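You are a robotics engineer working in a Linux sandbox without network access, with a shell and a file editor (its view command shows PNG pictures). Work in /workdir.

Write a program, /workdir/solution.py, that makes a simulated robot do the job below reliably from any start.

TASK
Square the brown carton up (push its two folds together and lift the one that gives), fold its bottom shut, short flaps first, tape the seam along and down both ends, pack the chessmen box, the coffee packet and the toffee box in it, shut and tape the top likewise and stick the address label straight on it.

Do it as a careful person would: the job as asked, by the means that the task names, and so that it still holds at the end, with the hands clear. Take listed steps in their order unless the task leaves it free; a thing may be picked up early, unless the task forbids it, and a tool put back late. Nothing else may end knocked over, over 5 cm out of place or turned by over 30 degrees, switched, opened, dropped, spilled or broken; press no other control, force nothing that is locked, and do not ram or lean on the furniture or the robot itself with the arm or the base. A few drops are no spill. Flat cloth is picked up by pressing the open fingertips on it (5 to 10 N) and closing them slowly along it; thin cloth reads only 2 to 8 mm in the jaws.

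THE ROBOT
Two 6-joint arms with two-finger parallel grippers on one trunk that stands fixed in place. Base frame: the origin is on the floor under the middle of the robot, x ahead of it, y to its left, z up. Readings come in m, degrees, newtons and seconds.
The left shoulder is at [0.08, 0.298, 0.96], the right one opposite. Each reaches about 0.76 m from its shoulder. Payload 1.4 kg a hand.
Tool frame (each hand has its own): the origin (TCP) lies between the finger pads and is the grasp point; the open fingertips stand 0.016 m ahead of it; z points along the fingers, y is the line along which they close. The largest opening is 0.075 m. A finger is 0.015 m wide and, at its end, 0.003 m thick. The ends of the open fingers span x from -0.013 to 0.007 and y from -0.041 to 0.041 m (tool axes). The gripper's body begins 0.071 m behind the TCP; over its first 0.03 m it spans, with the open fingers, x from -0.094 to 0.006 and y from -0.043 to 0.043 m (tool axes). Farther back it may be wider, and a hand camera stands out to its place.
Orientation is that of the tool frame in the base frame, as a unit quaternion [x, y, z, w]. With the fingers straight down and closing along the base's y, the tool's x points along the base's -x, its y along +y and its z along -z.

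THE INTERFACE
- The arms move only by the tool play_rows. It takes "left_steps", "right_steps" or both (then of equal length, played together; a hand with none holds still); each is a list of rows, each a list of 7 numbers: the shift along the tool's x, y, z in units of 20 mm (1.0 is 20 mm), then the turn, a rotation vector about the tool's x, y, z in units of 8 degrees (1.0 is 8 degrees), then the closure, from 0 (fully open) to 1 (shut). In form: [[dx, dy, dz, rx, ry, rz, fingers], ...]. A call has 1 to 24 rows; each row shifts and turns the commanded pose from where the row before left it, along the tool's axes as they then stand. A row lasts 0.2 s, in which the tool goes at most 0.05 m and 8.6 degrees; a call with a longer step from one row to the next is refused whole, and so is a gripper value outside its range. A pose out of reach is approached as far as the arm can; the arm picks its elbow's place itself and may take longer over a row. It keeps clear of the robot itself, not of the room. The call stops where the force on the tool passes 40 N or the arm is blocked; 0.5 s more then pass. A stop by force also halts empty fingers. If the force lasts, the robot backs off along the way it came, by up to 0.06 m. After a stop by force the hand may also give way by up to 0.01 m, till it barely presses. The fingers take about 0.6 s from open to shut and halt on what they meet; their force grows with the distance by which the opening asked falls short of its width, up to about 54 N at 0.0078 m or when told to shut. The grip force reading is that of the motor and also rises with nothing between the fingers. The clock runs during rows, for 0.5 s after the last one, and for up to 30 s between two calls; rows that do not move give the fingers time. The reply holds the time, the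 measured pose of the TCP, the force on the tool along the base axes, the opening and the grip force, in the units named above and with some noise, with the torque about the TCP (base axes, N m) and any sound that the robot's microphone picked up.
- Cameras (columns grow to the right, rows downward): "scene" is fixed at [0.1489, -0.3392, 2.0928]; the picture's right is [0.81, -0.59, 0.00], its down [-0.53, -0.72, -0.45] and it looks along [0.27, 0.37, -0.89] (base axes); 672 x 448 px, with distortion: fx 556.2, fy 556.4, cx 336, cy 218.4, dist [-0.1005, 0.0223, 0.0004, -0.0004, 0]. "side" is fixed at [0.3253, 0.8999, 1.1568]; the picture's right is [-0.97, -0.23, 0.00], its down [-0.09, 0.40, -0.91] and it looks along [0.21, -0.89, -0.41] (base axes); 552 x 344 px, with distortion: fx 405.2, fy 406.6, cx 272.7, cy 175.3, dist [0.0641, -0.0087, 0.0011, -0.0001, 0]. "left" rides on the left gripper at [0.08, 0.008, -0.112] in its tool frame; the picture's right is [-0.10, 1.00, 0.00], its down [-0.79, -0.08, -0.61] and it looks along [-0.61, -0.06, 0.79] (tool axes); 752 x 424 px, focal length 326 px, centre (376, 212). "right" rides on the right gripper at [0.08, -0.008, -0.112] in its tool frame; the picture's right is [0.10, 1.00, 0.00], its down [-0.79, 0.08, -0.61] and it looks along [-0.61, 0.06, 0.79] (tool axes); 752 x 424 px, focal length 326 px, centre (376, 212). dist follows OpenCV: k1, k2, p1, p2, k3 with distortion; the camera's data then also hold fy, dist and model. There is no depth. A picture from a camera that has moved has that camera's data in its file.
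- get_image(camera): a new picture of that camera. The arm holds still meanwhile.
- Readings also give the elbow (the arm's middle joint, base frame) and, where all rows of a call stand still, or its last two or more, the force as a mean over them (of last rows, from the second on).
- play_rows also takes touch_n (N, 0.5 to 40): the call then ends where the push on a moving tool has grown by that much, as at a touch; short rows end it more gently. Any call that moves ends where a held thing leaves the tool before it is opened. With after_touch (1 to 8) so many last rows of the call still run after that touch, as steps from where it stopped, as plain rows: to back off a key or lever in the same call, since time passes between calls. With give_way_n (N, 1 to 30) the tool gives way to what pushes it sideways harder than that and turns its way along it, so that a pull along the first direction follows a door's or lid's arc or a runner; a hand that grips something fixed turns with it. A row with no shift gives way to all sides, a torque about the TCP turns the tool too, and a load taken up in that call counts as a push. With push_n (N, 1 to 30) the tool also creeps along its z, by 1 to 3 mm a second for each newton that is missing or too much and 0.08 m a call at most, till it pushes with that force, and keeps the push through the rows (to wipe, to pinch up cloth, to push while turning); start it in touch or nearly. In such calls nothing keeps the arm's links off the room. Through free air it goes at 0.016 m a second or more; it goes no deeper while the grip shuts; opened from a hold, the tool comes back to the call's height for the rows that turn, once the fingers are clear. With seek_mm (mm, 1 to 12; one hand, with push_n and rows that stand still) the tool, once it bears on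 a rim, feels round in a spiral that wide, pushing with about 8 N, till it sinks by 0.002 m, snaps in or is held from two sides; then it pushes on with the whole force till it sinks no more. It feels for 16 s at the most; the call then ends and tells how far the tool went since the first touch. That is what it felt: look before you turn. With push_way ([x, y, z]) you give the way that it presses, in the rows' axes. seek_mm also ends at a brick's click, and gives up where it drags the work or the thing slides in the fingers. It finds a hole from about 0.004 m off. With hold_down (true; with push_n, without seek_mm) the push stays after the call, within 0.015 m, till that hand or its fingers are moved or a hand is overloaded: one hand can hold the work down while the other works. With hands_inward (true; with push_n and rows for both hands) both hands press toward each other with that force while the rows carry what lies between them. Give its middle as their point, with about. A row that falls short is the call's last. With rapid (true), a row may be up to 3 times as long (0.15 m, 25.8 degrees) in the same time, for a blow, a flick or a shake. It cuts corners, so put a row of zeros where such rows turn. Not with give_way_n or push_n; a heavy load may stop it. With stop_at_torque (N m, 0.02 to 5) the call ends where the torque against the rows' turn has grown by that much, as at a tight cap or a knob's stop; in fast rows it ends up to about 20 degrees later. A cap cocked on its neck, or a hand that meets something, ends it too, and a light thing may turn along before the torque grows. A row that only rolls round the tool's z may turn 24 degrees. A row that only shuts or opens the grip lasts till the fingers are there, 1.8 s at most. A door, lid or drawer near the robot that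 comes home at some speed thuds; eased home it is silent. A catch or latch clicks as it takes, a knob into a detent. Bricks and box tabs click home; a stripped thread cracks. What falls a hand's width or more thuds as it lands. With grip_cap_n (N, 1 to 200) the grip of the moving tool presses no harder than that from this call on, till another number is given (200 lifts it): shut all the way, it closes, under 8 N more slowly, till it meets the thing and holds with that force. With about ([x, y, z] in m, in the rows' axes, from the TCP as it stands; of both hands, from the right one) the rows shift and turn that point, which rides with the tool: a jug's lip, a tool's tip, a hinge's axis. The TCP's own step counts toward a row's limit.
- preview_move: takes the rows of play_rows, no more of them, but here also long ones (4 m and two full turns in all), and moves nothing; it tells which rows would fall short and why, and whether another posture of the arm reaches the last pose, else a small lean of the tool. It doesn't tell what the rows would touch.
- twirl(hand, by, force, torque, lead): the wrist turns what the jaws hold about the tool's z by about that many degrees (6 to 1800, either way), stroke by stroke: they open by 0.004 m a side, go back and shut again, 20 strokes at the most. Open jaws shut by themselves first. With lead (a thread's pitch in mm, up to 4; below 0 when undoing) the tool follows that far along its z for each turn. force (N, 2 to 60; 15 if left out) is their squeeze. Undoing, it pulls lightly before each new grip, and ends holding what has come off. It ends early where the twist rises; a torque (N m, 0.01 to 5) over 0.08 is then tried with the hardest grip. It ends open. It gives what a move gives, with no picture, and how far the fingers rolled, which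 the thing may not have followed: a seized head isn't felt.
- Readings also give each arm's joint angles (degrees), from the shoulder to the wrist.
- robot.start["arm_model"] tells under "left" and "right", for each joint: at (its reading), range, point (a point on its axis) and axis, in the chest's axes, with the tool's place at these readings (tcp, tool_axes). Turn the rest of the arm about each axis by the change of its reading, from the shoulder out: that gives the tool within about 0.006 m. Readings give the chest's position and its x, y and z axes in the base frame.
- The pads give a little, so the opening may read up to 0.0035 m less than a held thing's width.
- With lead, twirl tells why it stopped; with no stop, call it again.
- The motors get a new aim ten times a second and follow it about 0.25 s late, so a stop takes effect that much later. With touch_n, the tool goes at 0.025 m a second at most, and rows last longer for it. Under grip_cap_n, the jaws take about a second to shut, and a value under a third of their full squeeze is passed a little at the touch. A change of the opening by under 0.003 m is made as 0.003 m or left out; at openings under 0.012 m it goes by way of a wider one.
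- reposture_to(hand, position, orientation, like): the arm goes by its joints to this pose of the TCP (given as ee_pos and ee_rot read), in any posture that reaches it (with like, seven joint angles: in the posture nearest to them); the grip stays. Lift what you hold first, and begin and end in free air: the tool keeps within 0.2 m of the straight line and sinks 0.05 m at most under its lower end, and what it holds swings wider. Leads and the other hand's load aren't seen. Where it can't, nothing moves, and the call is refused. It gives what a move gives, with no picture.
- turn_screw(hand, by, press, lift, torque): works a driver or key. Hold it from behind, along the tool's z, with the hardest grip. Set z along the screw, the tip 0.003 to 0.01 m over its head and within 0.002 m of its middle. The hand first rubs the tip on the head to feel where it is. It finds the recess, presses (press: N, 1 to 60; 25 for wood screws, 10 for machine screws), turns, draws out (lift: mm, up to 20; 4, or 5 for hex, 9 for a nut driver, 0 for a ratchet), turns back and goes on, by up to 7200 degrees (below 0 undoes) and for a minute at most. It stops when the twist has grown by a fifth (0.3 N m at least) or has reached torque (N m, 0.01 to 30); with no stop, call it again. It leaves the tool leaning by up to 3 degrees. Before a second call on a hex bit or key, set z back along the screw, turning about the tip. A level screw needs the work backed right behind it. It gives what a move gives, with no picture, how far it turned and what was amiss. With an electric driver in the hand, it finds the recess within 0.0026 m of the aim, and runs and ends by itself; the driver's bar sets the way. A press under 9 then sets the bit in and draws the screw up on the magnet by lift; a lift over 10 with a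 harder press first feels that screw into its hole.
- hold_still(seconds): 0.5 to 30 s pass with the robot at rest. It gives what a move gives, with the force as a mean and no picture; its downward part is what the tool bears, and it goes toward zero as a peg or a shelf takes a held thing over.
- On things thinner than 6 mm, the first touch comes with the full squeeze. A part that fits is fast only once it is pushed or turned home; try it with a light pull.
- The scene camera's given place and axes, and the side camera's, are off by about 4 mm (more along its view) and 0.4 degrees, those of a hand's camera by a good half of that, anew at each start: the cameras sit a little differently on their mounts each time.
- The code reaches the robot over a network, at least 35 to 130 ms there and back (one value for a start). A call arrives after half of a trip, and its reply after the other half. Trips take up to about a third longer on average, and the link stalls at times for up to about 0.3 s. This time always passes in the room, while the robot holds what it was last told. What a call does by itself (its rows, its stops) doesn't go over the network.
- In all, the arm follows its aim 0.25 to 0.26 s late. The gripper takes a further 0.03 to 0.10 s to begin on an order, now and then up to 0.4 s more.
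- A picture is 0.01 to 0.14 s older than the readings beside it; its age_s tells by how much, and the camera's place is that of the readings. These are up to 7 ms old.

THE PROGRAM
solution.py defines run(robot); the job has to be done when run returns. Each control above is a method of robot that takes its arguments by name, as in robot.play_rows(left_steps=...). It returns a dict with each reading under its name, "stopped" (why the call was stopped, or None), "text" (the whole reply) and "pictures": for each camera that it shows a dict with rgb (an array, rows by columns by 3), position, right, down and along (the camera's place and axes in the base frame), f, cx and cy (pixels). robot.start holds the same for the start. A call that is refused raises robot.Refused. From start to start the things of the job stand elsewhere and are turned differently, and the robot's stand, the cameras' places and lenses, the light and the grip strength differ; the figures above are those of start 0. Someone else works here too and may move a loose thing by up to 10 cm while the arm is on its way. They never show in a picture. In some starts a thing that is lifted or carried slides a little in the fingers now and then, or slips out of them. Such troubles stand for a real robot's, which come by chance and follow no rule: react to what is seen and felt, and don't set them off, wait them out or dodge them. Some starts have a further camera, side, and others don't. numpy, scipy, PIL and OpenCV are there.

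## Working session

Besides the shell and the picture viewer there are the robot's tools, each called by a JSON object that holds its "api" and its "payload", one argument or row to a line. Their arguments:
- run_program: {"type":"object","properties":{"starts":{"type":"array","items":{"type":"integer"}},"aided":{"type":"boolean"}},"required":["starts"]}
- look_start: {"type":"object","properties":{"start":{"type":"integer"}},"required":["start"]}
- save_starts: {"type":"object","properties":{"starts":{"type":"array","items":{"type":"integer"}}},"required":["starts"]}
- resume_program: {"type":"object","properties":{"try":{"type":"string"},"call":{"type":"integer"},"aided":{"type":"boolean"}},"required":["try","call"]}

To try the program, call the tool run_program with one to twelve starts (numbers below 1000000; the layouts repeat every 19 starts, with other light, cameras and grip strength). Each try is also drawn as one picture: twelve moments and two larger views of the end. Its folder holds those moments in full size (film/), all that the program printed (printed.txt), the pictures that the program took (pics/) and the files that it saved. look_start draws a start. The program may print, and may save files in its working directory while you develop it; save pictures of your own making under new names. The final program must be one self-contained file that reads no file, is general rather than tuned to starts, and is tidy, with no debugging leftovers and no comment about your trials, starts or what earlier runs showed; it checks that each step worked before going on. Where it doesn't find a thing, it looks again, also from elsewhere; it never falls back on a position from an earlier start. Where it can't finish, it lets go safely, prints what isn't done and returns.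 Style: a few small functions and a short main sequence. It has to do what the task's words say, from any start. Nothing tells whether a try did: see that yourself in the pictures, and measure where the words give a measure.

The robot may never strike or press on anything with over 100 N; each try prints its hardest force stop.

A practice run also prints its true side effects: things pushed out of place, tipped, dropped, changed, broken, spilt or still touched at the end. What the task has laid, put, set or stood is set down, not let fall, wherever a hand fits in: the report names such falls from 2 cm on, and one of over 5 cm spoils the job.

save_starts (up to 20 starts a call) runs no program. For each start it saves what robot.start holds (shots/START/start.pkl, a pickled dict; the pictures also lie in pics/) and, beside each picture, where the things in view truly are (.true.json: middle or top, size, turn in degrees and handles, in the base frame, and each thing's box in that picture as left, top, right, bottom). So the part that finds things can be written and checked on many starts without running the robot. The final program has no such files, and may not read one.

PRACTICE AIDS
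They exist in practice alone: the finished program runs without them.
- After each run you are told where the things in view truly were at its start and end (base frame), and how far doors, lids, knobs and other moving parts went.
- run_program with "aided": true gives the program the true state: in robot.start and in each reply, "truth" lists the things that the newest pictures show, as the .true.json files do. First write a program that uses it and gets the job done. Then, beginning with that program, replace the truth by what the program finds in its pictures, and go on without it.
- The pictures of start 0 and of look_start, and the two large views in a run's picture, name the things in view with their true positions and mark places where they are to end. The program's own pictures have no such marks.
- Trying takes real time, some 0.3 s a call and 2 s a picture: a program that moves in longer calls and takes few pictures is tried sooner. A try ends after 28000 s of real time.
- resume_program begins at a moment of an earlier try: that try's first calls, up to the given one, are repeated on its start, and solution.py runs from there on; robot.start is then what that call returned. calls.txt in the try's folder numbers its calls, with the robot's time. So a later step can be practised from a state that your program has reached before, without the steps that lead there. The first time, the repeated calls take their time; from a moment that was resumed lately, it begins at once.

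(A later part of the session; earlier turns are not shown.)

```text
truly, parts that move: brown carton left bottom flap turns from 90 (shut) to 0 (open) degrees: 0 at the start, 0 to 150.4 on the way, 89.7 at the end; brown carton front bottom flap turns from 90 (shut) to 0 (open) degrees: 0 at the start, -0.2 to 90.4 on the way, 90 at the end; brown carton left wall turns from 90 (shut) to 0 (open) degrees: 2 at the start, 2 to 135 on the way, 89.1 at the end; brown carton back bottom flap turns from 90 (shut) to 0 (open) degrees: 0 at the start, -11.8 to 90.3 on the way, 90 at the end; brown carton left top flap turns from 90 (shut) to 0 (open) degrees: 0 at the start, 0 to 154.6 on the way, 93.1 at the end; brown carton back wall turns from 90 (shut) to 0 (open) degrees: 178 at the start, 45 to 178 on the way, 90.9 at the end; brown carton front top flap turns from 90 (shut) to 0 (open) degrees: 0 at the start, -10.6 to 90.3 on the way, 90.3 at the end; brown carton back top flap turns from 90 (shut) to 0 (open) degrees: 0 at the start, -5.1 to 90.7 on the way, 90.3 at the end

start 130: the program ran to its end; ended at 1233 s after 637 calls; force stops 0; side effects: none; picture: runs/089_start130/film.png
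truly, at the start (base frame, m): brown carton middle [0.425, 0.19, 0.742], turned -90.0 degrees; chessmen box middle [0.528, -0.234, 0.761], turned 90.0 degrees; brown carton inside top [0.38, 0.19, 0.818], turned -90.0 degrees; coffee packet middle [0.655, -0.317, 0.76], turned -19.0 degrees; toffee box middle [0.601, 0.009, 0.757], turned 64.0 degrees; address label middle [0.355, -0.255, 0.815], turned -90.0 degrees; brown carton back bottom flap middle [0.336, 0.04, 0.751], turned to 0.0 degrees (shut 90.0, open 0.0); brown carton front bottom flap middle [0.336, 0.19, 0.742], turned to 0.0 degrees (shut 90.0, open 0.0); brown carton left bottom flap middle [0.34, 0.225, 0.748], turned to 0.0 degrees (shut 90.0, open 0.0); brown carton right bottom flap middle [0.34, 0.005, 0.744], turned to -0.0 degrees (shut 90.0, open 0.0); brown carton back wall middle [0.425, 0.04, 0.751], turned to 178.0 degrees (shut 90.0, open 0.0); brown carton left wall middle [0.425, 0.225, 0.748], turned to 2.0 degrees (shut 90.0, open 0.0); brown carton right wall middle [0.425, 0.005, 0.744], turned to 2.0 degrees (shut 90.0, open 0.0); label feeder middle [0.381, -0.255, 0.777], turned -90.0 degrees; brown carton back top flap middle [0.514, 0.04, 0.751], turned to 0.0 degrees (shut 90.0, open 0.0); brown carton front top flap middle [0.514, 0.19, 0.742], turned to 0.0 degrees (shut 90.0, open 0.0)
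truly, at the end (base frame, m): brown carton middle [0.461, 0.065, 0.792], turned -134.0 degrees; chessmen box middle [0.426, 0.075, 0.768], turned 44.0 degrees; brown carton inside top [0.405, 0.118, 0.748], turned -134.0 degrees; coffee packet middle [0.375, 0.123, 0.767], turned -135.0 degrees; toffee box middle [0.392, 0.109, 0.805], turned -133.0 degrees; address label middle [0.416, 0.095, 0.845], turned -44.0 degrees; brown carton back top flap middle [0.373, 0.14, 0.843], turned to 90.3 degrees (shut 90.0, open 0.0); brown carton left top flap middle [0.455, 0.168, 0.839], turned to 90.1 degrees (shut 90.0, open 0.0); brown carton back wall middle [0.346, 0.167, 0.792], turned to 92.6 degrees (shut 90.0, open 0.0); label feeder middle [0.381, -0.255, 0.777], turned -90.0 degrees; brown carton left wall middle [0.481, 0.196, 0.792], turned to 87.4 degrees (shut 90.0, open 0.0); brown carton front top flap middle [0.433, 0.091, 0.843], turned to 90.3 degrees (shut 90.0, open 0.0); brown carton right top flap middle [0.351, 0.064, 0.839], turned to 90.0 degrees (shut 90.0, open 0.0); red tape gun middle [0.508, 0.44, 0.769], turned 10.0 degrees; brown carton back bottom flap middle [0.373, 0.14, 0.742], turned to 90.0 degrees (shut 90.0, open 0.0); brown carton left bottom flap middle [0.455, 0.168, 0.745], turned to 89.7 degrees (shut 90.0, open 0.0)
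truly, parts that move: brown carton back bottom flap turns from 90 (shut) to 0 (open) degrees: 0 at the start, -11.6 to 90.3 on the way, 90 at the end; brown carton front bottom flap turns from 90 (shut) to 0 (open) degrees: 0 at the start, 0 to 90.4 on the way, 90 at the end; brown carton left bottom flap turns from 90 (shut) to 0 (open) degrees: 0 at the start, 0 to 150.9 on the way, 89.7 at the end; brown carton right bottom flap turns from 90 (shut) to 0 (open) degrees: -0 at the start, -0 to 99.3 on the way, 89.7 at the end; brown carton back wall turns from 90 (shut) to 0 (open) degrees: 178 at the start, 45 to 178 on the way, 92.6 at the end; brown carton left wall turns from 90 (shut) to 0 (open) degrees: 2 at the start, 2 to 135 on the way, 87.4 at the end; brown carton right wall turns from 90 (shut) to 0 (open) degrees: 2 at the start, 2 to 135 on the way, 87.4 at the end; brown carton back top flap turns from 90 (shut) to 0 (open) degrees: 0 at the start, -4 to 90.4 on the way, 90.3 at the end

start 131: the program ran to its end; ended at 1326 s after 732 calls; force stops 0; side effects: none; picture: runs/089_start131/film.png
truly, at the start (base frame, m): brown carton middle [0.382, 0.293, 0.742], turned -80.0 degrees; chessmen box middle [0.572, -0.091, 0.761], turned 110.0 degrees; brown carton inside top [0.338, 0.285, 0.818], turned -80.0 degrees; coffee packet middle [0.538, -0.286, 0.76], turned -136.0 degrees; toffee box middle [0.618, 0.232, 0.757], turned 152.0 degrees; address label middle [0.374, -0.084, 0.815], turned -121.0 degrees; brown carton left bottom flap middle [0.292, 0.312, 0.748], turned to 0.0 degrees (shut 90.0, open 0.0); brown carton front bottom flap middle [0.295, 0.277, 0.742], turned to 0.0 degrees (shut 90.0,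 open 0.0); brown carton left wall middle [0.376, 0.328, 0.748], turned to 2.0 degrees (shut 90.0, open 0.0); brown carton left top flap middle [0.459, 0.343, 0.748], turned to 0.0 degrees (shut 90.0, open 0.0); brown carton back bottom flap middle [0.321, 0.13, 0.751], turned to 0.0 degrees (shut 90.0, open 0.0); brown carton front top flap middle [0.469, 0.309, 0.742], turned to 0.0 degrees (shut 90.0, open 0.0); brown carton back wall middle [0.409, 0.145, 0.751], turned to 178.0 degrees (shut 90.0, open 0.0); brown carton back top flap middle [0.496, 0.161, 0.751], turned to 0.0 degrees (shut 90.0, open 0.0); label feeder middle [0.396, -0.097, 0.777], turned -121.0 degrees; brown carton right top flap middle [0.498, 0.126, 0.744], turned to -0.0 degrees (shut 90.0, open 0.0)
truly, at the end (base frame, m): brown carton middle [0.473, 0.089, 0.792], turned -133.0 degrees; chessmen box middle [0.442, 0.104, 0.768], turned 46.0 degrees; brown carton inside top [0.417, 0.141, 0.748], turned -133.0 degrees; coffee packet middle [0.387, 0.146, 0.766], turned -135.0 degrees; toffee box middle [0.407, 0.125, 0.806], turned -131.0 degrees; address label middle [0.432, 0.123, 0.845], turned -43.0 degrees; brown carton back top flap middle [0.388, 0.167, 0.843], turned to 90.3 degrees (shut 90.0, open 0.0); brown carton left top flap middle [0.467, 0.195, 0.839], turned to 90.0 degrees (shut 90.0, open 0.0); brown carton back wall middle [0.36, 0.193, 0.792], turned to 90.0 degrees (shut 90.0, open 0.0); brown carton left wall middle [0.493, 0.223, 0.792], turned to 90.0 degrees (shut 90.0, open 0.0); brown carton front top flap middle [0.445, 0.115, 0.843], turned to 90.3 degrees (shut 90.0, open 0.0); brown carton right top flap middle [0.367, 0.087, 0.839], turned to 90.0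 degrees (shut 90.0, open 0.0); label feeder middle [0.43, -0.109, 0.777], turned -101.0 degrees; brown carton back bottom flap middle [0.388, 0.167, 0.742], turned to 90.0 degrees (shut 90.0, open 0.0); brown carton left bottom flap middle [0.467, 0.195, 0.745], turned to 89.7 degrees (shut 90.0, open 0.0); brown carton right wall middle [0.34, 0.059, 0.792], turned to 90.0 degrees (shut 90.0, open 0.0)
truly, parts that move: brown carton left bottom flap turns from 90 (shut) to 0 (open) degrees: 0 at the start, 0 to 143.2 on the way, 89.7 at the end; brown carton front bottom flap turns from 90 (shut) to 0 (open) degrees: 0 at the start, 0 to 90.4 on the way, 90 at the end; brown carton left wall turns from 90 (shut) to 0 (open) degrees: 2 at the start, 2 to 135 on the way, 90 at the end; brown carton left top flap turns from 90 (shut) to 0 (open) degrees: 0 at the start, 0 to 146.6 on the way, 90 at the end; brown carton back bottom flap turns from 90 (shut) to 0 (open) degrees: 0 at the start, -10.8 to 90.3 on the way, 90 at the end; brown carton front top flap turns from 90 (shut) to 0 (open) degrees: 0 at the start, -10.5 to 90.3 on the way, 90.3 at the end; brown carton back wall turns from 90 (shut) to 0 (open) degrees: 178 at the start, 45 to 178 on the way, 90 at the end; brown carton back top flap turns from 90 (shut) to 0 (open) degrees: 0 at the start, -3.7 to 90.4 on the way, 90.3 at the end

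start 132: the program ran to its end; ended at 1088 s after 596 calls; force stops 0; side effects: none; picture: runs/089_start132/film.png
truly, at the start (base frame, m): brown carton middle [0.437, 0.249, 0.742], turned -103.0 degrees; chessmen box middle [0.671, 0.142, 0.761], turned 169.0 degrees; brown carton inside top [0.393, 0.259, 0.818], turned -103.0 degrees; coffee packet middle [0.688, -0.078, 0.76], turned 83.0 degrees; toffee box middle [0.59, -0.15, 0.757], turned -128.0 degrees; address label middle [0.387, -0.135, 0.815], turned -58.0 degrees; brown carton front bottom flap middle [0.35, 0.269, 0.742], turned to 0.0 degrees (shut 90.0, open 0.0); brown carton left bottom flap middle [0.362, 0.302, 0.748], turned to 0.0 degrees (shut 90.0, open 0.0); brown carton back bottom flap middle [0.316, 0.123, 0.751], turned to 0.0 degrees (shut 90.0, open 0.0); brown carton left wall middle [0.445, 0.283, 0.748], turned to 2.0 degrees (shut 90.0, open 0.0); brown carton back wall middle [0.403, 0.103, 0.751], turned to 178.0 degrees (shut 90.0, open 0.0); brown carton right bottom flap middle [0.312, 0.087, 0.744], turned to -0.0 degrees (shut 90.0, open 0.0); brown carton right wall middle [0.395, 0.068, 0.744], turned to 2.0 degrees (shut 90.0, open 0.0); brown carton front top flap middle [0.523, 0.229, 0.742], turned to 0.0 degrees (shut 90.0, open 0.0); brown carton left top flap middle [0.527, 0.264, 0.748], turned to 0.0 degrees (shut 90.0, open 0.0); brown carton back top flap middle [0.489, 0.083, 0.751], turned to 0.0 degrees (shut 90.0, open 0.0)
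truly, at the end (base frame, m): brown carton middle [0.475, 0.059, 0.792], turned -133.0 degrees; chessmen box middle [0.44, 0.069, 0.768], turned 44.0 degrees; brown carton inside top [0.419, 0.112, 0.748], turned -133.0 degrees; coffee packet middle [0.388, 0.116, 0.767], turned 46.0 degrees; toffee box middle [0.406, 0.101, 0.805], turned -133.0 degrees; address label middle [0.433, 0.085, 0.845], turned -44.0 degrees; brown carton back top flap middle [0.387, 0.134, 0.843], turned to 90.3 degrees (shut 90.0, open 0.0); brown carton back wall middle [0.359, 0.16, 0.792], turned to 92.2 degrees (shut 90.0, open 0.0); brown carton left top flap middle [0.468, 0.162, 0.838], turned to 91.1 degrees (shut 90.0, open 0.0); label feeder middle [0.409, -0.121, 0.777], turned -58.0 degrees; brown carton left wall middle [0.493, 0.191, 0.792], turned to 87.8 degrees (shut 90.0, open 0.0); brown carton front top flap middle [0.447, 0.085, 0.843], turned to 90.3 degrees (shut 90.0, open 0.0); brown carton right top flap middle [0.365, 0.057, 0.839], turned to 90.0 degrees (shut 90.0, open 0.0); brown carton back bottom flap middle [0.387, 0.134, 0.742], turned to 90.0 degrees (shut 90.0, open 0.0); brown carton left bottom flap middle [0.468, 0.162, 0.745], turned to 89.7 degrees (shut 90.0, open 0.0); brown carton right wall middle [0.34, 0.028, 0.792], turned to 87.8 degrees (shut 90.0, open 0.0)
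truly, parts that move: brown carton front bottom flap turns from 90 (shut) to 0 (open) degrees: 0 at the start, -0.7 to 90.3 on the way, 90 at the end; brown carton left bottom flap turns from 90 (shut) to 0 (open) degrees: 0 at the start, 0 to 148 on the way, 89.7 at the end; brown carton back bottom flap turns from 90 (shut) to 0 (open) degrees: 0 at the start, -11.2 to 90.3 on the way, 90 at the end; brown carton left wall turns from 90 (shut) to 0 (open) degrees: 2 at the start, 2 to 135 on the way, 87.8 at the end; brown carton back wall turns from 90 (shut) to 0 (open) degrees: 178 at the start, 45 to 178 on the way, 92.2 at the end; brown carton right bottom flap turns from 90 (shut) to 0 (open) degrees: -0 at the start, -0 to 97.3 on the way, 89.7 at the end; brown carton right wall turns from 90 (shut) to 0 (open) degrees: 2 at the start, 2 to 135 on the way, 87.8 at the end; brown carton front top flap turns from 90 (shut) to 0 (open) degrees: 0 at the start, -11.1 to 90.3 on the way, 90.3 at the end
```

```bash
cd /workdir; cat tools/brief.sh; tools/brief.sh 089 2 70
```

```text
#!/bin/bash
# brief.sh RUNPREFIX [context lines] : steps and troubles only
for d in /workdir/runs/$1*; do echo "#### $(basename $d)"; grep -v "roller #" $d/printed.txt | sed 's/  */ /g; s/ (the readings are.*//; s/the force on the tool passed its limit/force/; s/ z=[-0-9.]*//; s/un=\[0 0 0 0\] //; s/un=\[90 90 90 90\] //' | grep -B${2:-0} -E "^Trouble|^ at |^Not done|^[A-Za-z]*Error|label off|hangs" --no-group-separator | cut -c1-170 | uniq -c | sed 's/^ *1 //' | head -${3:-40}; grep "^==" $d/printed.txt | tail -1; done
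#### 089_start115
 pinched #561 [0.406 0.109 0.792] yaw=47.7 a=92 ov=[90 90 90 90] | r [2 1 5] 1d F=[ 1 -2 1] o=0.4 
 sight (1.0, -0.4)
 hangs 1.0 [ 2.6 1.8 0.8 -0.1 -0.2 -0.8 0.2]
 see #583 carton met=0.88/1 [0.397 0.109 0.794] yaw=49.0 a=91 ov=[90 90 90 90] err=[-8 0 3] 1.3 a-2
 see #586 label met=0.95/0 [0.417 0.091 0.848] yaw=48 err=[-8 1 3] -0.0
 label off [0.002 1.026]
== 13 put the tape gun back #586 t=1120 cpu=87
#### 089_start116
 pinched #545 [0.416 0.112 0.792] yaw=47.4 a=93 ov=[90 90 90 90] | r [2 3 6] 1d F=[1 1 0] o=0.2 
 sight (1.0, -0.4)
 hangs 1.0 [-0.6 -1.7 0.1 0.6 -1.3 -0.7 -0.7]
 see #567 carton met=0.97/1 [0.408 0.114 0.794] yaw=48.0 a=91 ov=[90 90 90 90] err=[-8 3 3] 0.6 a-1
 see #570 label met=0.91/0 [0.428 0.096 0.848] yaw=48 err=[-6 3 3] 0.2
 label off [0.002 0.18 ]
== 13 put the tape gun back #570 t=1065 cpu=73
#### 089_start117
 gun in hand [ 0.3 0.6 -1.1 0.3 -0.3 0.8] 0.95
 stop: stopped in row 18 (left hand): the held thing left the tool; the comma
Trouble: stopped in row 18 (left hand): the held thing left the tool; the commanded pose is now the measured one
 at step/tape/put/travel/swing/play #244 [0.0, 75.0] snap
 see #260 coffee met=1.00/1 [ 0.55 -0.25 0.76] yaw=-30 err=[11 -4 0] -1.1
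 see #260 toffee met=0.97/1 [ 0.293 -0.111 0.757] yaw=12 err=[12 -3 0] -0.5
Trouble: the tape gun can't be moved
 at step/make_room/park_gun/move_gun/require #260 [74.5, 75.0] snap
 see #264 coffee met=1.00/1 [ 0.55 -0.25 0.76] yaw=-30 err=[11 -4 0] -1.4
 see #264 toffee met=1.00/1 [ 0.293 -0.111 0.757] yaw=11 err=[12 -3 0] -1.0
Trouble: the tape gun can't be moved
 at step/make_room/park_gun/move_gun/require #264 [74.5, 75.0] snap
 see #268 coffee met=1.00/1 [ 0.55 -0.25 0.76] yaw=-30 err=[11 -4 0] -1.1
 see #268 toffee met=1.00/1 [ 0.293 -0.111 0.757] yaw=11 err=[12 -3 0] -1.0
Trouble: the tape gun can't be moved
 at step/make_room/park_gun/move_gun/require #268 [74.5, 75.0] snap
 see #272 coffee met=1.00/1 [ 0.55 -0.25 0.76] yaw=-30 err=[11 -4 0] -1.2
 see #272 toffee met=1.00/1 [ 0.293 -0.111 0.757] yaw=11 err=[12 -3 0] -1.0
Trouble: the tape gun can't be moved
 at step/make_room/park_gun/move_gun/require #272 [74.5, 75.0] snap
 see #276 coffee met=1.00/1 [ 0.55 -0.25 0.76] yaw=-30 err=[11 -4 0] -1.1
 see #276 toffee met=0.97/1 [ 0.293 -0.111 0.757] yaw=11 err=[12 -3 0] -0.6
Trouble: the tape gun can't be moved
 at step/make_room/park_gun/move_gun/require #276 [74.5, 75.0] snap
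Not done: shut and tape the bottom; lay the carton on its side; stand it on its bottom; pack the chessmen box; pack the coffee packet; pack the toffee box; shut and tape 
== 5 shut and tape the bottom #163 t=343 cpu=40
#### 089_start118
 gripped #345 | r [-2 2 0] 0d F=[4 1 0] o=55.4 
 stop: stopped in row 5 (right hand): the held thing left the tool; the comma
Trouble: stopped in row 5 (right hand): the held thing left the tool; the commanded pose is now the measured one
 at pack/shift/put/travel/swing/play #347 [74.9, 37.4] snap
 under #682 [0.409 0.119 0.792] yaw=47.5 a=93 ov=[90 91 90 90] | r [-1 1 0] 0d F=[ 1 -1 -2] o=48.0 
 pinched #683 [0.409 0.119 0.792] yaw=47.5 a=93 ov=[90 91 90 90] | r [2 2 5] 1d F=[ 0 -1 1] o=0.4 
Trouble: there is no room to stick the label on
 at address/ready_carton/require #685 [74.9, 0.4] snap
Trouble: there is no room to stick the label on
 at address/ready_carton/require #690 [74.9, 0.4] snap
Trouble: there is no room to stick the label on
 at address/ready_carton/require #695 [74.9, 0.4] snap
Trouble: there is no room to stick the label on
 at address/ready_carton/require #700 [74.9, 0.4] snap
Trouble: there is no room to stick the label on
 at address/ready_carton/require #705 [74.9, 0.4] snap
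Trouble: there is no room to stick the label on
 at address/ready_carton/require #710 [74.9, 0.4] snap
Not done: stick the label on; put the tape gun back
== 12 stick the label on #588 t=1095 cpu=79
#### 089_start119
 pinched #615 [0.4 0.135 0.792] yaw=43.3 a=92 ov=[90 92 90 90] | r [-6 6 12] 4d F=[-2 -8 8] o=0.2 
 sight (1.0, -0.4)
 hangs 1.0 [-7.2 0.2 3.8 -0.4 -5.5 -0.7 0.5]
 see #637 carton met=0.86/1 [0.401 0.138 0.794] yaw=44.8 a=91 ov=[90 90 90 90] err=[1 3 2] 1.4 a-2
 see #640 label met=0.95/0 [0.417 0.123 0.848] yaw=43 err=[1 6 3] 0.3
 label off [0.003 1.479]
== 13 put the tape gun back #640 t=1216 cpu=98
#### 089_start120
 put #89 | l [-1 -1 2] 1d F=[ 0 0 -1] o=21.8 
 see #98 chessm met=0.33/3 [ 0.587 -0.03 0.761] yaw=-93 err=[-8 57 0] 0.3
Trouble: the chessmen box is out of sight
 at step/make_room/shift/pick/confirm #98 [50.8, 75.0] 
 see #391 carton met=0.88/1 [0.389 0.248 0.794] yaw=49.2 a=90 ov=[1 2 2 1] err=[-8 3 1] 0.5 a-2
 see #391 toffee met=1.01/1 [0.599 0.243 0.757] yaw=68 err=[-9 5 0] -1.3
Trouble: a pose is out of reach
 at pack/stow/pick/move/play/order/order/require #395 [75.0, 75.0] snap
 pinched #548 [0.418 0.105 0.792] yaw=48.2 a=92 ov=[90 90 90 90] | r [-1 2 11] 3d F=[-2 -4 6] o=0.2 
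 sight (1.0, -0.4)
 hangs 0.99 [-4.2 0.6 8.1 -0.6 -4.7 -0.3 0.1]
 see #570 carton met=0.86/1 [0.41 0.108 0.794] yaw=49.0 a=91 ov=[90 90 90 90] err=[-8 3 2] 0.8 a-1
 see #573 label met=0.86/0 [0.431 0.087 0.848] yaw=48 err=[-7 4 3] 0.3
 label off [0.005 0.7 ]
== 13 put the tape gun back #573 t=1075 cpu=75
#### 089_start121
 (2, 6) #124 [0.416 0.095 0.746] yaw=-98.2 a=2 ov=[0 0 0 0] | l [ -4 -11 3] 3d F=[0 2 0] o=0.0 | r [ 9 15 12] 5d F=[ 0 -2 0] o=75.0 
 span 0.343 0.0026
Trouble: the fingertips miss the folds
 at step/square/open_up/require #124 [0.0, 75.0] 
 (2, 6) #142 [0.416 0.088 0.746] yaw=-98.2 a=2 ov=[0 0 0 0] | l [ -2 -12 1] 3d F=[-5 -1 2] o=0.0 | r [ 9 16 12] 5d F=[ 4 1 -2] o=75.0 
 span 0.3418 0.0046
Trouble: the fingertips miss the folds
 at step/square/open_up/require #142 [0.0, 75.0] 
 pinched #632 [0.403 0.104 0.792] yaw=48.3 a=93 ov=[90 92 90 90] | r [3 1 5] 1d F=[ 2 -1 3] o=0.3 
 sight (1.0, -0.3)
 hangs 1.0 [ 2.1 1.1 0.4 -0.8 -0.7 -0.7 0.6]
 see #654 carton met=0.94/1 [0.401 0.109 0.794] yaw=48.5 a=91 ov=[90 90 90 90] err=[-2 5 3] 0.2 a-1
 see #657 label met=0.97/0 [0.42 0.093 0.848] yaw=49 err=[-1 6 3] 0.1
 label off [0.001 0.586]
== 13 put the tape gun back #657 t=1191 cpu=81
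#### 089_start128
 stowed #404 [0.395 0.257 0.793] yaw=47.1 a=92 ov=[1 1 1 0] | l [ 1 -3 3] 0d F=[-6 1 -3] o=55.4 
 inside ches [-10 -36 -25] y1 t0
Trouble: the coffee packet doesn't go down in the carton
 at pack/stow/require #404 [55.4, 75.1] snap
 stowed #429 [0.395 0.257 0.793] yaw=47.1 a=92 ov=[1 1 1 0] | l [ 1 -3 3] 0d F=[6 0 1] o=55.4 
 inside ches [-10 -36 -25] y1 t0
Trouble: the coffee packet doesn't go down in the carton
 at pack/stow/require #429 [55.4, 75.1] snap
 stowed #454 [0.395 0.257 0.793] yaw=47.1 a=92 ov=[1 1 1 0] | l [ 1 -2 3] 1d F=[-6 1 -5] o=55.4 
 inside ches [-10 -36 -25] y1 t0
Trouble: the coffee packet doesn't go down in the carton
 at pack/stow/require #454 [55.4, 75.1] snap
== 10 pack the toffee box #480 t=912 cpu=80
 see #486 carton met=0.89/1 [0.393 0.258 0.794] yaw=47.4 a=91 ov=[1 5 2 1] err=[-1 -1 1] -0.1 a-1
Trouble: a pose is out of reach
 at pack/shift/pick/move/play/order/order/require #490 [75.1, 75.1] snap
 see #495 carton met=0.88/1 [0.393 0.258 0.794] yaw=47.5 a=91 ov=[1 5 2 1] err=[ 0 -1 1] 0.0 a-1
Trouble: a pose is out of reach
 at pack/shift/pick/move/play/order/order/require #499 [75.1, 75.1] snap
 pinched #728 [0.411 0.125 0.792] yaw=47.9 a=92 ov=[90 90 90 90] | r [4 2 5] 2d F=[1 0 1] o=0.3 
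 sight (1.0, -0.4)
 hangs 1.02 [ 0.1 0.3 -3.1 0.2 -0.3 -0.8 1.6]
 see #750 carton met=0.93/1 [0.41 0.123 0.794] yaw=48.1 a=91 ov=[90 90 90 90] err=[-1 -2 3] 0.2 a-1
 see #753 label met=0.89/0 [0.421 0.103 0.848] yaw=49 err=[-4 -3 3] -0.0
 label off [0.008 0.879]
== 13 put the tape gun back #753 t=1409 cpu=104
#### 089_start129
 span 0.3608 0.0019
 (7, 22) #138 [0.415 0.103 0.746] yaw=-91.9 a=2 ov=[0 0 0 0] | l [-13 -56 36] 18d F=[ 4 3 -2] o=0.0 | r [12 62 44] 19d F=[ 5 2 -2] o=74.7 
Trouble: a fingertip slips off its fold
 at step/square/open_up #139 [0.0, 74.7] 
 astride #222 [0.412 0.108 0.866] yaw=46.5 a=89 un=[0 1 1 0] ov=[ 0 88 0 90] | l [-1 1 2] 0d F=[1 0 1] o=0.0 | r [1 1 5] 1d F=[-2 -3 11] o=27.6 
 started #223 [0.427 0.098 0.866] yaw=47.2 a=87 un=[12 1 1 0] ov=[ 4 88 14 93] | l [-24 22 -23] 9d F=[-10 9 -1] o=0.0 | r [13 -6 3] 4d F=[ 6 -4 6] o=28.1 
Trouble: the long flap catches on a short one
 at step/fold/fold_near #224 [0.0, 27.6] 
 see #311 carton met=0.73/1 [0.409 0.109 0.866] yaw=47.0 a=83 ov=[90 90 90 90] err=[-11 -5 0] -0.5 a-6
 tape [31 29 29 28 27 27 27 27 28 27 0 0 2 99 99 99]
Trouble: the tape has a gap
 at step/tape/require #311 [74.7, 75.0] snap
 gripped #480 | r [-1 0 2] 0d F=[2 2 1] o=59.0 
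 stop: stopped in row 2 (right hand): the held thing left the tool; the comma
Trouble: stopped in row 2 (right hand): the held thing left the tool; the commanded pose is now the measured one
 at pack/shift/pick/move/play #481 [74.9, 45.2] snap
 pinched #677 [0.408 0.115 0.792] yaw=47.1 a=91 ov=[90 93 90 90] | r [2 1 6] 1d F=[ 2 -1 2] o=0.3 
 sight (1.0, -0.4)
 hangs 1.0 [ 2.5 -0.9 -2.2 -0.5 -1.1 -0.4 0.2]
 see #699 carton met=0.98/1 [0.401 0.117 0.794] yaw=47.9 a=89 ov=[90 90 90 90] err=[-7 2 2] 0.9 a-1
 see #702 label met=0.93/0 [0.416 0.094 0.848] yaw=48 err=[-8 -1 3] -0.3
 label off [0.007 0.283]
== 13 put the tape gun back #702 t=1294 cpu=82
#### 089_start130
 gun in hand [ 0.6 0.1 -0.5 0.1 -1.1 0.2] 0.9
 stop: stopped in row 24 (left hand): the held thing left the tool; the comma
Trouble: stopped in row 24 (left hand): the held thing left the tool; the commanded pose is now the measured one
 at step/tape/put/travel/swing/play #246 [0.0, 75.0] snap
 pinched #592 [0.403 0.116 0.792] yaw=46.2 a=93 ov=[90 90 90 90] | r [1 1 6] 2d F=[-1 1 4] o=0.3 
 sight (1.0, -0.4)
 hangs 1.01 [-2.8 1.8 3. -0.6 -1.5 -0.8 0.5]
 see #614 carton met=0.98/1 [0.397 0.117 0.794] yaw=46.4 a=91 ov=[90 90 90 90] err=[-6 1 2] 0.3 a-1
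 see #617 label met=0.98/0 [0.41 0.097 0.848] yaw=46 err=[-6 2 3] -0.1
 label off [0.006 0.541]
== 13 put the tape gun back #617 t=1210 cpu=74
#### 089_start131
 stowed #377 [0.401 0.272 0.793] yaw=46.8 a=90 ov=[0 1 1 0] | l [ 2 -6 3] 1d F=[-2 -1 -4] o=55.2 
 inside ches [-10 -36 -25] y0 t0
Trouble: the coffee packet doesn't go down in the carton
 at pack/stow/require #377 [55.2, 74.5] snap
 see #421 toffee met=0.95/1 [0.545 0.199 0.757] yaw=-101 err=[-6 11 0] -0.7
 see #426 toffee met=0.75/1 [0.542 0.188 0.757] yaw=-100 err=[-9 0 0] 0.5
Trouble: the left hand has no proper grip
 at pack/stow/pick/clamp/require #428 [0.0, 74.5] snap
 pinched #687 [0.417 0.142 0.792] yaw=47.3 a=90 ov=[90 90 90 90] | r [0 6 9] 3d F=[-3 -3 9] o=0.2 
 sight (1.0, -0.4)
 hangs 1.0 [-6.3 1.6 -0.6 -0.7 -3. -1.5 0.6]
 see #709 carton met=0.93/1 [0.408 0.146 0.794] yaw=47.4 a=89 ov=[90 90 90 90] err=[-9 4 2] 0.3 a-1
 see #712 label met=0.93/0 [0.422 0.127 0.848] yaw=47 err=[-10 4 3] 0.2
 label off [0.005 0.254]
== 13 put the tape gun back #712 t=1304 cpu=88
#### 089_start132
 pinched #551 [0.417 0.109 0.792] yaw=46.7 a=92 ov=[90 91 90 90] | r [-1 -1 4] 1d F=[-2 0 3] o=0.2 
 sight (1.0, -0.4)
 hangs 1.0 [-0.4 0. 1.2 -0.3 -0.1 -1.3 0.4]
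 see #573 carton met=0.90/1 [0.411 0.112 0.794] yaw=47.4 a=91 ov=[90 90 90 90] err=[-6 2 2] 0.7 a-2
 see #576 label met=0.94/0 [0.427 0.087 0.848] yaw=47 err=[-6 2 3] 0.7
 label off [0.008 0.757]
== 13 put the tape gun back #576 t=1066 cpu=68
```

```bash
cd /workdir; cat src/10_motion.py src/15_room.py | grep -v "# dbg"
```

```text
import re
from contextlib import suppress
from functools import lru_cache, partial
from itertools import combinations, islice, product
from types import SimpleNamespace

import cv2
import numpy as np
from scipy.ndimage import maximum_filter1d
from scipy.spatial.distance import cdist
from scipy.spatial.transform import Rotation as Rot

HANDS = ("left", "right")
X, Y, Z = np.eye(3)


class Trouble(Exception):
    """A step didn't work."""


def require(condition, otherwise):
    if not condition:
        raise Trouble(otherwise)
    return condition


def unit(v):
    v = np.asarray(v, float)
    return v / np.linalg.norm(v)


def pose(p=(0, 0, 0), R=np.eye(3)):
    T = np.eye(4)
    T[:3, :3], T[:3, 3] = R, p
    return T


def turn(axis, degrees):
    return Rot.from_rotvec(unit(axis) * np.radians(degrees)).as_matrix()


def nudge(x):
    """A pose from a shift and a rotation vector in degrees."""
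    return pose(x[:3], Rot.from_rotvec(np.radians(x[3:6])).as_matrix())


def aim(z, x):
    """The tool's axes with the fingers along z and the camera's side toward x."""
    z = unit(z)
    y = unit(np.cross(z, x))
    return np.column_stack([np.cross(y, z), y, z])


def at(T, p):
    return np.asarray(p, float) @ T[:3, :3].T + T[:3, 3]


inv = np.linalg.inv
DOWN = aim(-Z, -X)


def apart(A, B):
    """The distance and the angle (degrees) between two poses."""
    return np.linalg.norm(A[:3, 3] - B[:3, 3]), np.degrees(Rot.from_matrix(A[:3, :3].T @ B[:3, :3]).magnitude())


def blend(A, B, s):
    w = Rot.from_matrix(A[:3, :3].T @ B[:3, :3]).as_rotvec()
    return pose(A[:3, 3] + s * (B[:3, 3] - A[:3, 3]), A[:3, :3] @ Rot.from_rotvec(s * w).as_matrix())


class Arm:
    """Closed-form kinematics of one arm. Joint angles are in degrees; the true ones differ from the readings, and the arm sits a little off its place."""

    STIFFNESS = np.radians([230, 230, 230, 12, 12, 12])
    WEIGHTS, SAG = np.array([0, 12.8, 8.8, 4.4, 0, 8.8]), np.array([0, 0.047, 0.055, 0.25, 0.25, 0])

    def __init__(self, model, chest):
        base, shoulder, _, elbow, wrist, bend, _ = np.array(model["point"]) + chest
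        q, tool = np.radians(model["at"]), pose(model["tcp"] + np.array(chest), np.array(model["tool_axes"]).T)
        self.range = np.delete(model["range"], 2, axis=0)
        self.base, self.side = np.r_[base[:2], shoulder[2]], np.sign(model["axis"][0][2])
        self.inset, self.upper, self.fore = (np.linalg.norm(d) for d in (shoulder - self.base, elbow - shoulder, wrist - elbow))
        self.crook = q[1] + q[3] - np.arccos((wrist - elbow)[2] / self.fore)
        link = unit(np.cross(model["axis"][4], model["axis"][5]))
        link *= (bend - wrist) @ link
        self.link, self.centre = np.linalg.norm(link), at(inv(tool), wrist + link)
        self.adjust(np.zeros(6), np.zeros(6))

    def adjust(self, offset, seat):
        self.offset, self.seat = offset, pose(self.base) @ nudge(seat) @ spun(Y, -0.7) @ pose(-self.base)
        self.unseat = inv(self.seat)

    def chain(self, q):
        """The tool's pose, and a point on each joint's axis with that axis."""
        a = np.radians(q)
        out = np.array([np.cos(a[0]), self.side * np.sin(a[0]), 0])
        across = np.array([-out[1], out[0], 0])
        upper, fore, link, bend = (np.sin(t) * out + np.cos(t) * Z for t in (a[1], a[1] + a[2] - self.crook, a[1:4].sum(), a[1:4].sum() + np.pi / 2))
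        base, shoulder, elbow, wrist, centre = self.base + np.cumsum([0 * Z, self.inset * out, self.upper * upper, self.fore * fore, self.link * link], axis=0)
        z = np.sin(a[4]) * link + self.side * np.cos(a[4]) * across
        y = np.sin(a[4]) * across - self.side * np.cos(a[4]) * link
        c, s = np.cos(a[5]), self.side * np.sin(a[5])
        R = np.column_stack([c * bend + s * y, c * y - s * bend, z])
        axes = np.array([self.side * Z, across, across, across, self.side * bend, self.side * z])
        return self.seat @ pose(centre - R @ self.centre, R), at(self.seat, [base, shoulder, elbow, wrist, centre, centre]), axes @ self.seat[:3, :3].T

    def solve(self, T):
        """Joint angles for a tool pose, and how many degrees they keep from their limits (below 0: out of reach)."""
        T = self.unseat @ T
        reach = at(T, self.centre) - self.base
        yaw = np.arctan2(reach[1], reach[0])
        out, across = np.array([[np.cos(yaw), np.sin(yaw), 0], [-np.sin(yaw), np.cos(yaw), 0]])
        z = T[:3, 2]
        pitch = np.pi - np.arctan2(z @ out, -z[2])
        bend = np.cos(pitch) * out - np.sin(pitch) * Z
        r, h = reach @ out - self.inset - self.link * np.sin(pitch), reach[2] - self.link * np.cos(pitch)
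        cosine = (r * r + h * h - self.upper ** 2 - self.fore ** 2) / (2 * self.upper * self.fore)
        elbow = np.arccos(np.clip(cosine, -1, 1))
        shoulder = np.arctan2(r, h) - np.arctan2(self.fore * np.sin(elbow), self.upper + self.fore * np.cos(elbow))
        roll = self.side * np.arctan2(-T[:3, 1] @ bend, T[:3, 0] @ bend)
        q = np.degrees([self.side * yaw, shoulder, elbow + self.crook, pitch - shoulder - elbow - self.crook, np.arccos(np.clip(self.side * z @ across, -1, 1)), roll])
        read = q - self.offset
        return q, min((read - self.range[:, 0]).min(), (self.range[:, 1] - read).min(), (0.985 - cosine) * 150)

    def droop(self, q):
        """How far each joint gives, unread, under the weight of the links beyond it."""
        T, points, axes = self.chain(q)
        levers = np.vstack([(points[:-1] + points[1:]) / 2, at(T, (-0.035, 0, -0.11))]) - points[:, None]
        torque = np.triu(levers[..., 0] * axes[:, 1:2] - levers[..., 1] * axes[:, :1]) @ self.WEIGHTS
        return self.SAG * torque + 0.1 * np.tanh(torque / 0.15)

    def sense(self, T):
        """The true joint angles at which the robot reads this pose."""
        q = self.solve(self.seat @ T)[0] + self.offset
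        return q + self.droop(q)

    def jacobian(self, q):
        T, points, axes = self.chain(q)
        return np.vstack([np.cross(axes, T[:3, 3] - points).T, axes.T])

    def order(self, T, wrench):
        """The pose to command so that the soft arm is truly at T while it exerts this force and torque."""
        q, margin = self.solve(T)
        limits = self.range.T + [[1, 1, 18, 1, 1, 1], [-1] * 6]
        require(margin > 0 or np.less(apart(self.chain(np.clip(q, *limits + self.offset))[0], T), (0.016, 6)).all(), "a pose is out of reach")
        q = q - self.offset - self.droop(q) + wrench @ self.jacobian(q) / self.STIFFNESS
        return self.unseat @ self.chain(np.clip(q, *limits))[0]


class Step:
    """A pose of the tool with the force that a point of the tool exerts there."""

    def __init__(self, T, force=(0, 0, 0), point=(0, 0, 0.016)):
        self.T, self.wrench = T, np.r_[force, np.cross(T[:3, :3] @ point, force)]

    def toward(self, other, s):
        step = Step(blend(self.T, other.T, s))
        step.wrench = self.wrench + s * (other.wrench - self.wrench)
        return step


def camera_pose(picture):
    return pose(picture["position"], Rot.from_matrix(np.column_stack([picture[k] for k in ("right", "down", "along")])).as_matrix())


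def short_steps(lines):
    """The hands' poses after the first ones, with others between them where a step is too long for a row."""
    for last, line in zip(lines, lines[1:]):
        n = 1 + int(max(max(np.array(apart(last[h], line[h])) / (0.048, 8.4)) for h in line))
        yield from ({h: blend(last[h], line[h], (k + 1) / n) for h in line} for k in range(n))


def row(A, B, closure):
    D = inv(A) @ B
    return np.r_[D[:3, 3] / 0.02, Rot.from_matrix(D[:3, :3]).as_rotvec(degrees=True) / 8, closure].tolist()


class Body:
    """Moves both hands through true poses and keeps the latest readings."""

    def __init__(self, robot):
        self.robot, self.now, self.heard, self.clamped, self.astray = robot, robot.start, "", {}, set()
        self.arm = {h: Arm(self.now["arm_model"][h], self.now["chest position"]) for h in HANDS}
        self.told = {h: self.read(h) for h in HANDS}
        self.goal = {h: Step(self.tool(h)) for h in HANDS}
        self.closure = {h: 0.0 for h in HANDS}
        self.load = {h: (0, np.zeros(3)) for h in HANDS}
        self.lens = {h: inv(self.told[h]) @ camera_pose(self.now["pictures"][h]) for h in HANDS}
        self.mount = {camera: np.zeros(6) for camera in self.now["pictures"]}

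    def read(self, hand):
        return pose(self.now[hand + "_ee_pos"], Rot.from_quat(self.now[hand + "_ee_rot"]).as_matrix())

    def joints(self, hand):
        return self.arm[hand].sense(self.read(hand))

    def tool(self, hand):
        return self.arm[hand].chain(self.joints(hand))[0]

    def lag(self, hand):
        return (self.tool(hand) - self.goal[hand].T)[:3, 3]

    def opening(self, hand):
        return self.now[hand + "_opening"]

    def holds(self, hand):
        return self.opening(hand) > 0.8 * self.clamped[hand] - 0.001

    def picture(self, camera):
        return self.robot.get_image(camera=camera)["pictures"][camera]

    def order(self, hand, step):
        weight, centre = self.load[hand]
        return self.arm[hand].order(step.T, step.wrench + Step(step.T, weight * Z, centre).wrench)

    def play(self, tracks, **options):
        """Play the steps, one a row where they are short enough. Losing touch with what isn't clamped doesn't end them."""
        lines = [{h: self.order(h, step) for h, step in zip(tracks, steps)} for steps in zip(*tracks.values())]
        while lines:
            lines = list(short_steps([self.told, *lines]))
            rows = {h + "_steps": [row(a[h], b[h], self.closure[h]) for a, b in zip([self.told, *lines], lines[:24])] for h in tracks}
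            self.now = self.robot.play_rows(**rows, **options)
            self.heard += str(self.now.get("heard", ""))
            why = self.now["stopped"] or next((f"{k}: {v}" for k, v in self.now.items() if "out of reach" in k), None)
            self.told.update(lines[:24][-1])
            if why:
                self.told, self.astray = {h: self.read(h) for h in HANDS}, set(HANDS)
            if why and "left the tool" not in why or not all(map(self.holds, self.clamped)):
                self.goal = {h: Step(self.tool(h)) for h in HANDS}
                self.clamped = {h: width * self.holds(h) for h, width in self.clamped.items()}
                raise Trouble(why or "a thing has slipped from the fingers")
            lines = lines[int(re.search(r"row (\d+)|$", why)[1] or 1) if why else 24:]
        self.goal.update({h: track[-1] for h, track in tracks.items()})

    def move(self, speed=0.15, spin=35, rest=0, **ways):
        """Each named hand goes straight through its poses or steps; the hands keep time with each other."""
        ways = {h: [self.goal[h]] + [s if isinstance(s, Step) else Step(s) for s in (w if isinstance(w, list) else [w])] for h, w in ways.items()}
        tracks = {h: [] for h in ways}
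        for i in range(1, max(map(len, ways.values()))):
            legs = {h: (w[min(i - 1, len(w) - 1)], w[min(i, len(w) - 1)]) for h, w in ways.items()}
            seconds = max(max(np.array(apart(a.T, b.T)) / (speed, spin)) + np.linalg.norm(a.wrench[:3] - b.wrench[:3]) / 20 for a, b in legs.values())
            n = max(1, int(np.ceil(seconds / 0.2 - 1e-6)))
            for h, (a, b) in legs.items():
                tracks[h] += [a.toward(b, (k + 1) / n) for k in range(n)]
        self.play({h: t + t[-1:] * rest for h, t in tracks.items()})

    def pair(self, steps, **pace):
        """Both hands go through steps that are given side by side."""
        self.move(**dict(zip(HANDS, map(list, zip(*steps)))), **pace)

    def swing(self, hand, way, speed=0.2, spin=38, rest=0):
        """Go through these joint angles on straight lines of the joints."""
        arm, track = self.arm[hand], []
        for q0, q1 in zip(way, way[1:]):
            poses = [arm.chain(q)[0] for q in np.linspace(q0, q1, 11)]
            n = int(np.ceil(50 * max(max(d / speed, a / spin) for d, a in map(apart, poses, poses[1:])))) or 1
            track += [Step(arm.chain(q)[0]) for q in np.linspace(q0, q1, n + 1)[1:]]
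        if hand in self.astray:
            self.play({hand: track[:2]})
            self.realign(hand)
            track = track[2:] or track[-1:]
        self.play({hand: track + track[-1:] * rest})

    def realign(self, hand):
        """A stop leaves the commanded pose uncertain; in free air it can be set anew."""
        T = self.told[hand]
        self.astray.discard(hand)
        self.now = self.robot.reposture_to(hand=hand, position=T[:3, 3].tolist(), orientation=Rot.from_matrix(T[:3, :3]).as_quat().tolist(), like=list(self.now[hand + "_joint angles"]))

    def wait(self, seconds):
        self.now = self.robot.hold_still(seconds=seconds)

    def grip(self, hand, closure, rows=1, **options):
        self.closure[hand] = closure
        self.clamped.pop(hand, None)
        self.play({hand: [self.goal[hand]] * rows}, **options)


TIP = 0.016


def tip(p, R, point=(0, 0, TIP)):
    """The tool pose that puts this point of the tool at p."""
    return pose(np.asarray(p) - R @ point, R)


def up(T, height):
    return pose(height * Z) @ T


def back(T, distance):
    return T @ pose(-distance * Z)


def spun(axis, degrees):
    return pose(R=turn(axis, degrees))


def leaning(azimuth, lean, tilt=0):
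    """Tool axes with the fingers pointing down and toward an azimuth, the camera behind and below them."""
    return turn(Z, azimuth) @ turn(Y, -lean) @ turn(X, tilt) @ DOWN


def hand_balls():
    """Balls (x, y, z, radius, finger's side) that fill the gripper, in its tool frame."""
    balls = [(x, y, -0.084, 0.015, 0) for x in np.linspace(-0.082, -0.006, 5) for y in np.linspace(-0.031, 0.031, 4)]
    balls += [(-0.044, 0, z, 0.03, 0) for z in (-0.115, -0.14, -0.166)]
    balls += [(x, 0, -0.126, 0.007, 0) for x in (0, 0.02, 0.04, 0.06)] + [(0.09, 0, -0.126, 0.021, 0)]
    for depth in (0.002, 0.012, 0.024, 0.036, 0.048, 0.06, 0.074):
        r, back = 0.0015 + 0.12 * depth, -0.001 - 0.7 * depth - 5.5 * depth ** 2
        balls += [(x, side * r, TIP - depth, r, side) for side in (-1, 1) for x in np.linspace(0.007 - r, back, 2 + int(depth / 0.015))]
    return np.array(balls)


HAND = hand_balls()


CUBE = np.array([[i, j, k] for i in (0, 1) for j in (0, 1) for k in (0, 1)])
EDGES = np.array([(a, a | bit) for a in range(8) for bit in (1, 2, 4) if not a & bit])


def block(x, y, z):
    """The corners of a box with these spans."""
    return np.where(CUBE, [x[1], y[1], z[1]], [x[0], y[0], z[0]]).astype(float)


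TRUNK = np.array([block((-0.12, 0.16), (-0.47, 0.47), (0.79, 0.877)), block((-0.08, 0), (-0.04, 0.04), (0.87, 2))]
                 + [block((0.02, 0.12), (y - 0.045, y + 0.045), (0.87, 1)) for y in (-0.3, 0.3)])


def balls(arm, q, gap):
    """Centres and radii of balls that fill the hand, wrist and forearm."""
    T, points, axes = arm.chain(q)
    elbow, wrist, centre = points[2:5]
    behind, beam = -arm.side * axes[4], 0.88 * (elbow - wrist) + 0.22 * np.cross(axes[1], elbow - wrist)
    links = [centre + 0.07 * behind, (centre + wrist) / 2 + 0.055 * behind, *np.linspace(wrist, wrist + beam, 7), elbow]
    return np.vstack([at(T, HAND[:, :3] + np.outer(HAND[:, 4], gap / 2 * Y)), links]), np.r_[HAND[:, 3], [0.037] * len(links)]


def upper_arm(arm, q):
    return np.linspace(*arm.chain(q)[1][1:3], 7)


def hulls(arm, q, gap):
    """Convex shapes that hold the fingers, the hand and the links."""
    centres, radii = balls(arm, q, gap)
    T, points, _ = arm.chain(q)
    cubes = np.r_[centres, points[1:2]][:, None] + np.r_[radii + 0.005, 0.045][:, None, None] * (2 * CUBE - 1) @ T[:3, :3].T
    hand, links = cubes[:len(HAND)], cubes[len(HAND):]
    return [part.reshape(-1, 3) for part in (hand[HAND[:, 4] < 0], hand[HAND[:, 4] > 0], hand[:23], hand[23:28], np.r_[hand[22:23], links[:3]], links[2:-1], links[-2:])]


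def distances(points, boxes):
    """How far each point lies outside each box."""
    sides = boxes[:, [4, 2, 1]] - boxes[:, :1]
    size = np.linalg.norm(sides, axis=2)
    axes = sides / size[..., None]
    d = np.abs((points @ axes.reshape(-1, 3).T).reshape(len(points), -1, 3) - np.einsum("bij,bj->bi", axes, boxes.mean(1))) - size / 2
    return np.linalg.norm(np.maximum(d, 0), axis=2) + np.minimum(d.max(2), 0)


LATTICE = np.prod(1 - np.abs(np.array(list(product(np.linspace(0, 1, 5), repeat=3)))[:, None] - CUBE), axis=2)


def between(thing, boxes):
    """The distance between a thing and some boxes."""
    return min(distances((LATTICE @ a).reshape(-1, 3), b).min() for a, b in ((thing.solid(), boxes), (boxes, thing.solid())))


class Thing:
    """Boxes in a frame of their own; the first so many of them show in its colour."""

    def __init__(self, T, parts, colour=None, coloured=None):
        self.pose, self.parts, self.colour, self.coloured = T, np.reshape(parts, (-1, 8, 3)), colour, coloured
        self.size = np.ptp(self.parts[0], axis=0)

    def boxes(self):
        return at(self.pose, self.parts)

    solid = boxes

    def moved(self, T):
        return Thing(T, self.parts, self.colour, self.coloured)

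    def varied(self, x):
        return self.moved(self.pose @ nudge(x))

    def spread(self):
        """How far the thing may be from its known pose when it slides and turns on the table."""
        across = np.abs(self.pose[2, :3]).round()
        return np.r_[0.00001 + 0.015 * (1 - across), 0.001 + 8 * across]


class Room:
    """What stands around the robot, the places planned for the work, and ways that keep clear."""

    def __init__(self, body):
        self.body, self.packed, self.lost, self.sealed, self.fold_height = body, [], set(), False, 0.0013
        self.things, self.places, self.held, self.homes, self.seen = {}, {}, {}, {}, {}

    def besides(self, **things):
        """This room with some things added or replaced, for planning."""
        room = Room(self.body)
        room.things = {**self.things, **things}
        return room

    def spare(self, thing, skip=(), overhang=0.0):
        """The room that a thing would have on the table."""
        points = thing.solid().reshape(-1, 3)
        low, high = self.things["table"].parts[0, [0, 7], :2]
        others = np.concatenate([t.solid() for name, t in self.things.items() if name not in (*skip, "table")])
        return min(between(thing, others), np.minimum(points[:, :2] - low, high - points[:, :2]).min() + overhang)

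    def shape(self, hand, q, gap=None):
        arm = self.body.arm[hand]
        centres, radii = balls(arm, q, self.body.opening(hand) if gap is None else gap)
        if hand in self.held:
            name, grip = self.held[hand]
            centres = np.vstack([centres, *at(arm.chain(q)[0] @ inv(grip), LATTICE[::4] @ self.things[name].parts)])
        return centres, np.pad(radii, (0, len(centres) - len(radii)))

    def gauge(self, hand, skip=(), gap=None):
        """A function that tells the room left around this arm at given joint angles."""
        skip = (*skip, *(name for name, _ in self.held.values()))
        boxes = np.concatenate([thing.boxes() for name, thing in self.things.items() if name not in skip])
        other = HANDS[hand == "left"]
        posture = self.body.arm[other].solve(REST[other])[0] if "resting" in skip else self.body.joints(other)
        theirs, sizes = map(np.concatenate, zip(self.shape(other, posture), (upper_arm(self.body.arm[other], posture), [0.07] * 7)))

        def clearance(q):
            centres, radii = self.shape(hand, q, gap)
            if "fingers" in skip:
                radii[:len(HAND)][HAND[:, 2] > -0.04] = -1
            upper = upper_arm(self.body.arm[hand], q)
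            own = min((distances(centres, TRUNK).min(1) - radii).min(), (cdist(centres[:28], upper).min(1) - radii[:28]).min() - 0.042)
            if own < 0.04:
                read, fat = balls(self.body.arm[hand], q - self.body.arm[hand].offset, gap or 0)
                own = min(own, (distances(at(self.body.arm[hand].unseat, read), TRUNK).min(1) - fat).min() - 0.009)
            near = min((distances(centres, boxes).min(1) - radii).min(), 4 * own)
            return near if other in skip else min(near, (cdist(centres, theirs) - radii[:, None] - sizes).min() - 0.025 * ("resting" in skip))
        return clearance

    def choose(self, options, skip, gap, fits=None, least=0.15):
        """Of options (poses by hand, handicap, result), the result of the one that the arms take most easily, or None.

        An option's ease runs from 0 to 1; fits(result) may lower it."""
        gauge = lru_cache(partial(self.gauge, skip=skip if "resting" in skip else (*skip, *HANDS), gap=gap))
        best, chosen = -np.inf, None
        for ways, handicap, result in sorted(options, key=lambda option: option[1]):
            ease, needed, postures = 1, max(least, best + handicap), []
            for hand, T in ((h, T) for h, poses in ways.items() for T in poses if ease > needed):
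                q, margin = self.body.arm[hand].solve(T)
                ease = min(ease, margin / 15, (80 - abs(q[4] - 90)) / 15)
                postures.append((hand, q))
            for hand, q in postures:
                ease = min(ease, gauge(hand)(q) / 0.015) if ease > needed else ease
            ease = min(ease, fits(result)) if fits and ease > needed else ease
            if ease > needed:
                best, chosen = ease - handicap, result
        return chosen

    def travel(self, hand, T, keep=0.025, skip=(), **pace):
        """Take the hand to a pose through free air."""
        arm = self.body.arm[hand]
        clearance = self.gauge(hand, skip, max(self.body.opening(hand), 0.075 * (1 - self.body.closure[hand])))
        for margin in (keep, keep / 2, keep / 5):
            way = find_way(arm, clearance, self.body.goal[hand].T, T, margin)
            if way:
                return self.body.swing(hand, way, **pace)
        raise Trouble(f"there is no free way for the {hand} hand")


LEVERS = np.radians([0.4, 0.4, 0.35, 0.25, 0.2, 0.12])


def find_way(arm, clearance, start, goal, keep):
    """Joint angles between which straight moves keep clear, found by growing a tree from either end."""
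    rng = np.random.default_rng(0)
    ends = np.array([arm.solve(start)[0], arm.solve(goal)[0]])
    tight = np.array([clearance(q) for q in ends]) - 0.003

    def free(a, b):
        qs = rng.permutation(np.linspace(a, b, 2 + int(np.abs(a - b) @ LEVERS / 0.015)))
        return all(clearance(q) >= min(keep, *(tight + 0.12 * np.abs(ends - q) @ LEVERS)) for q in qs)

    if free(*ends):
        return list(ends)
    trees = [[[q]] for q in ends]
    for n in range(600):
        tree, other = trees[n % 2], trees[1 - n % 2]
        branch = tree[-1] if n < 8 else tree[rng.integers(len(tree))]
        spread = rng.normal(0, rng.uniform(0.2, 1), 6) * (n >= 8)
        q, margin = arm.solve(pose(0.04 * Z + 0.08 * spread[:3]) @ arm.chain(branch[-1])[0] @ nudge(spread * [0, 0, 0, 20, 20, 20]))
        if margin > 3 and free(branch[-1], q):
            tree.append(branch + [q])
            nearest = min(other, key=lambda b: np.abs(b[-1] - q) @ LEVERS)
            for mate in (nearest, other[-1]):
                if free(q, mate[-1]):
                    way = (tree[-1] + mate[::-1])[::1 - n % 2 * 2]
                    for k in range(len(way) - 2, 0, -1):
                        if free(way[k - 1], way[k + 1]):
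                            del way[k]
                    return way
    return None
```

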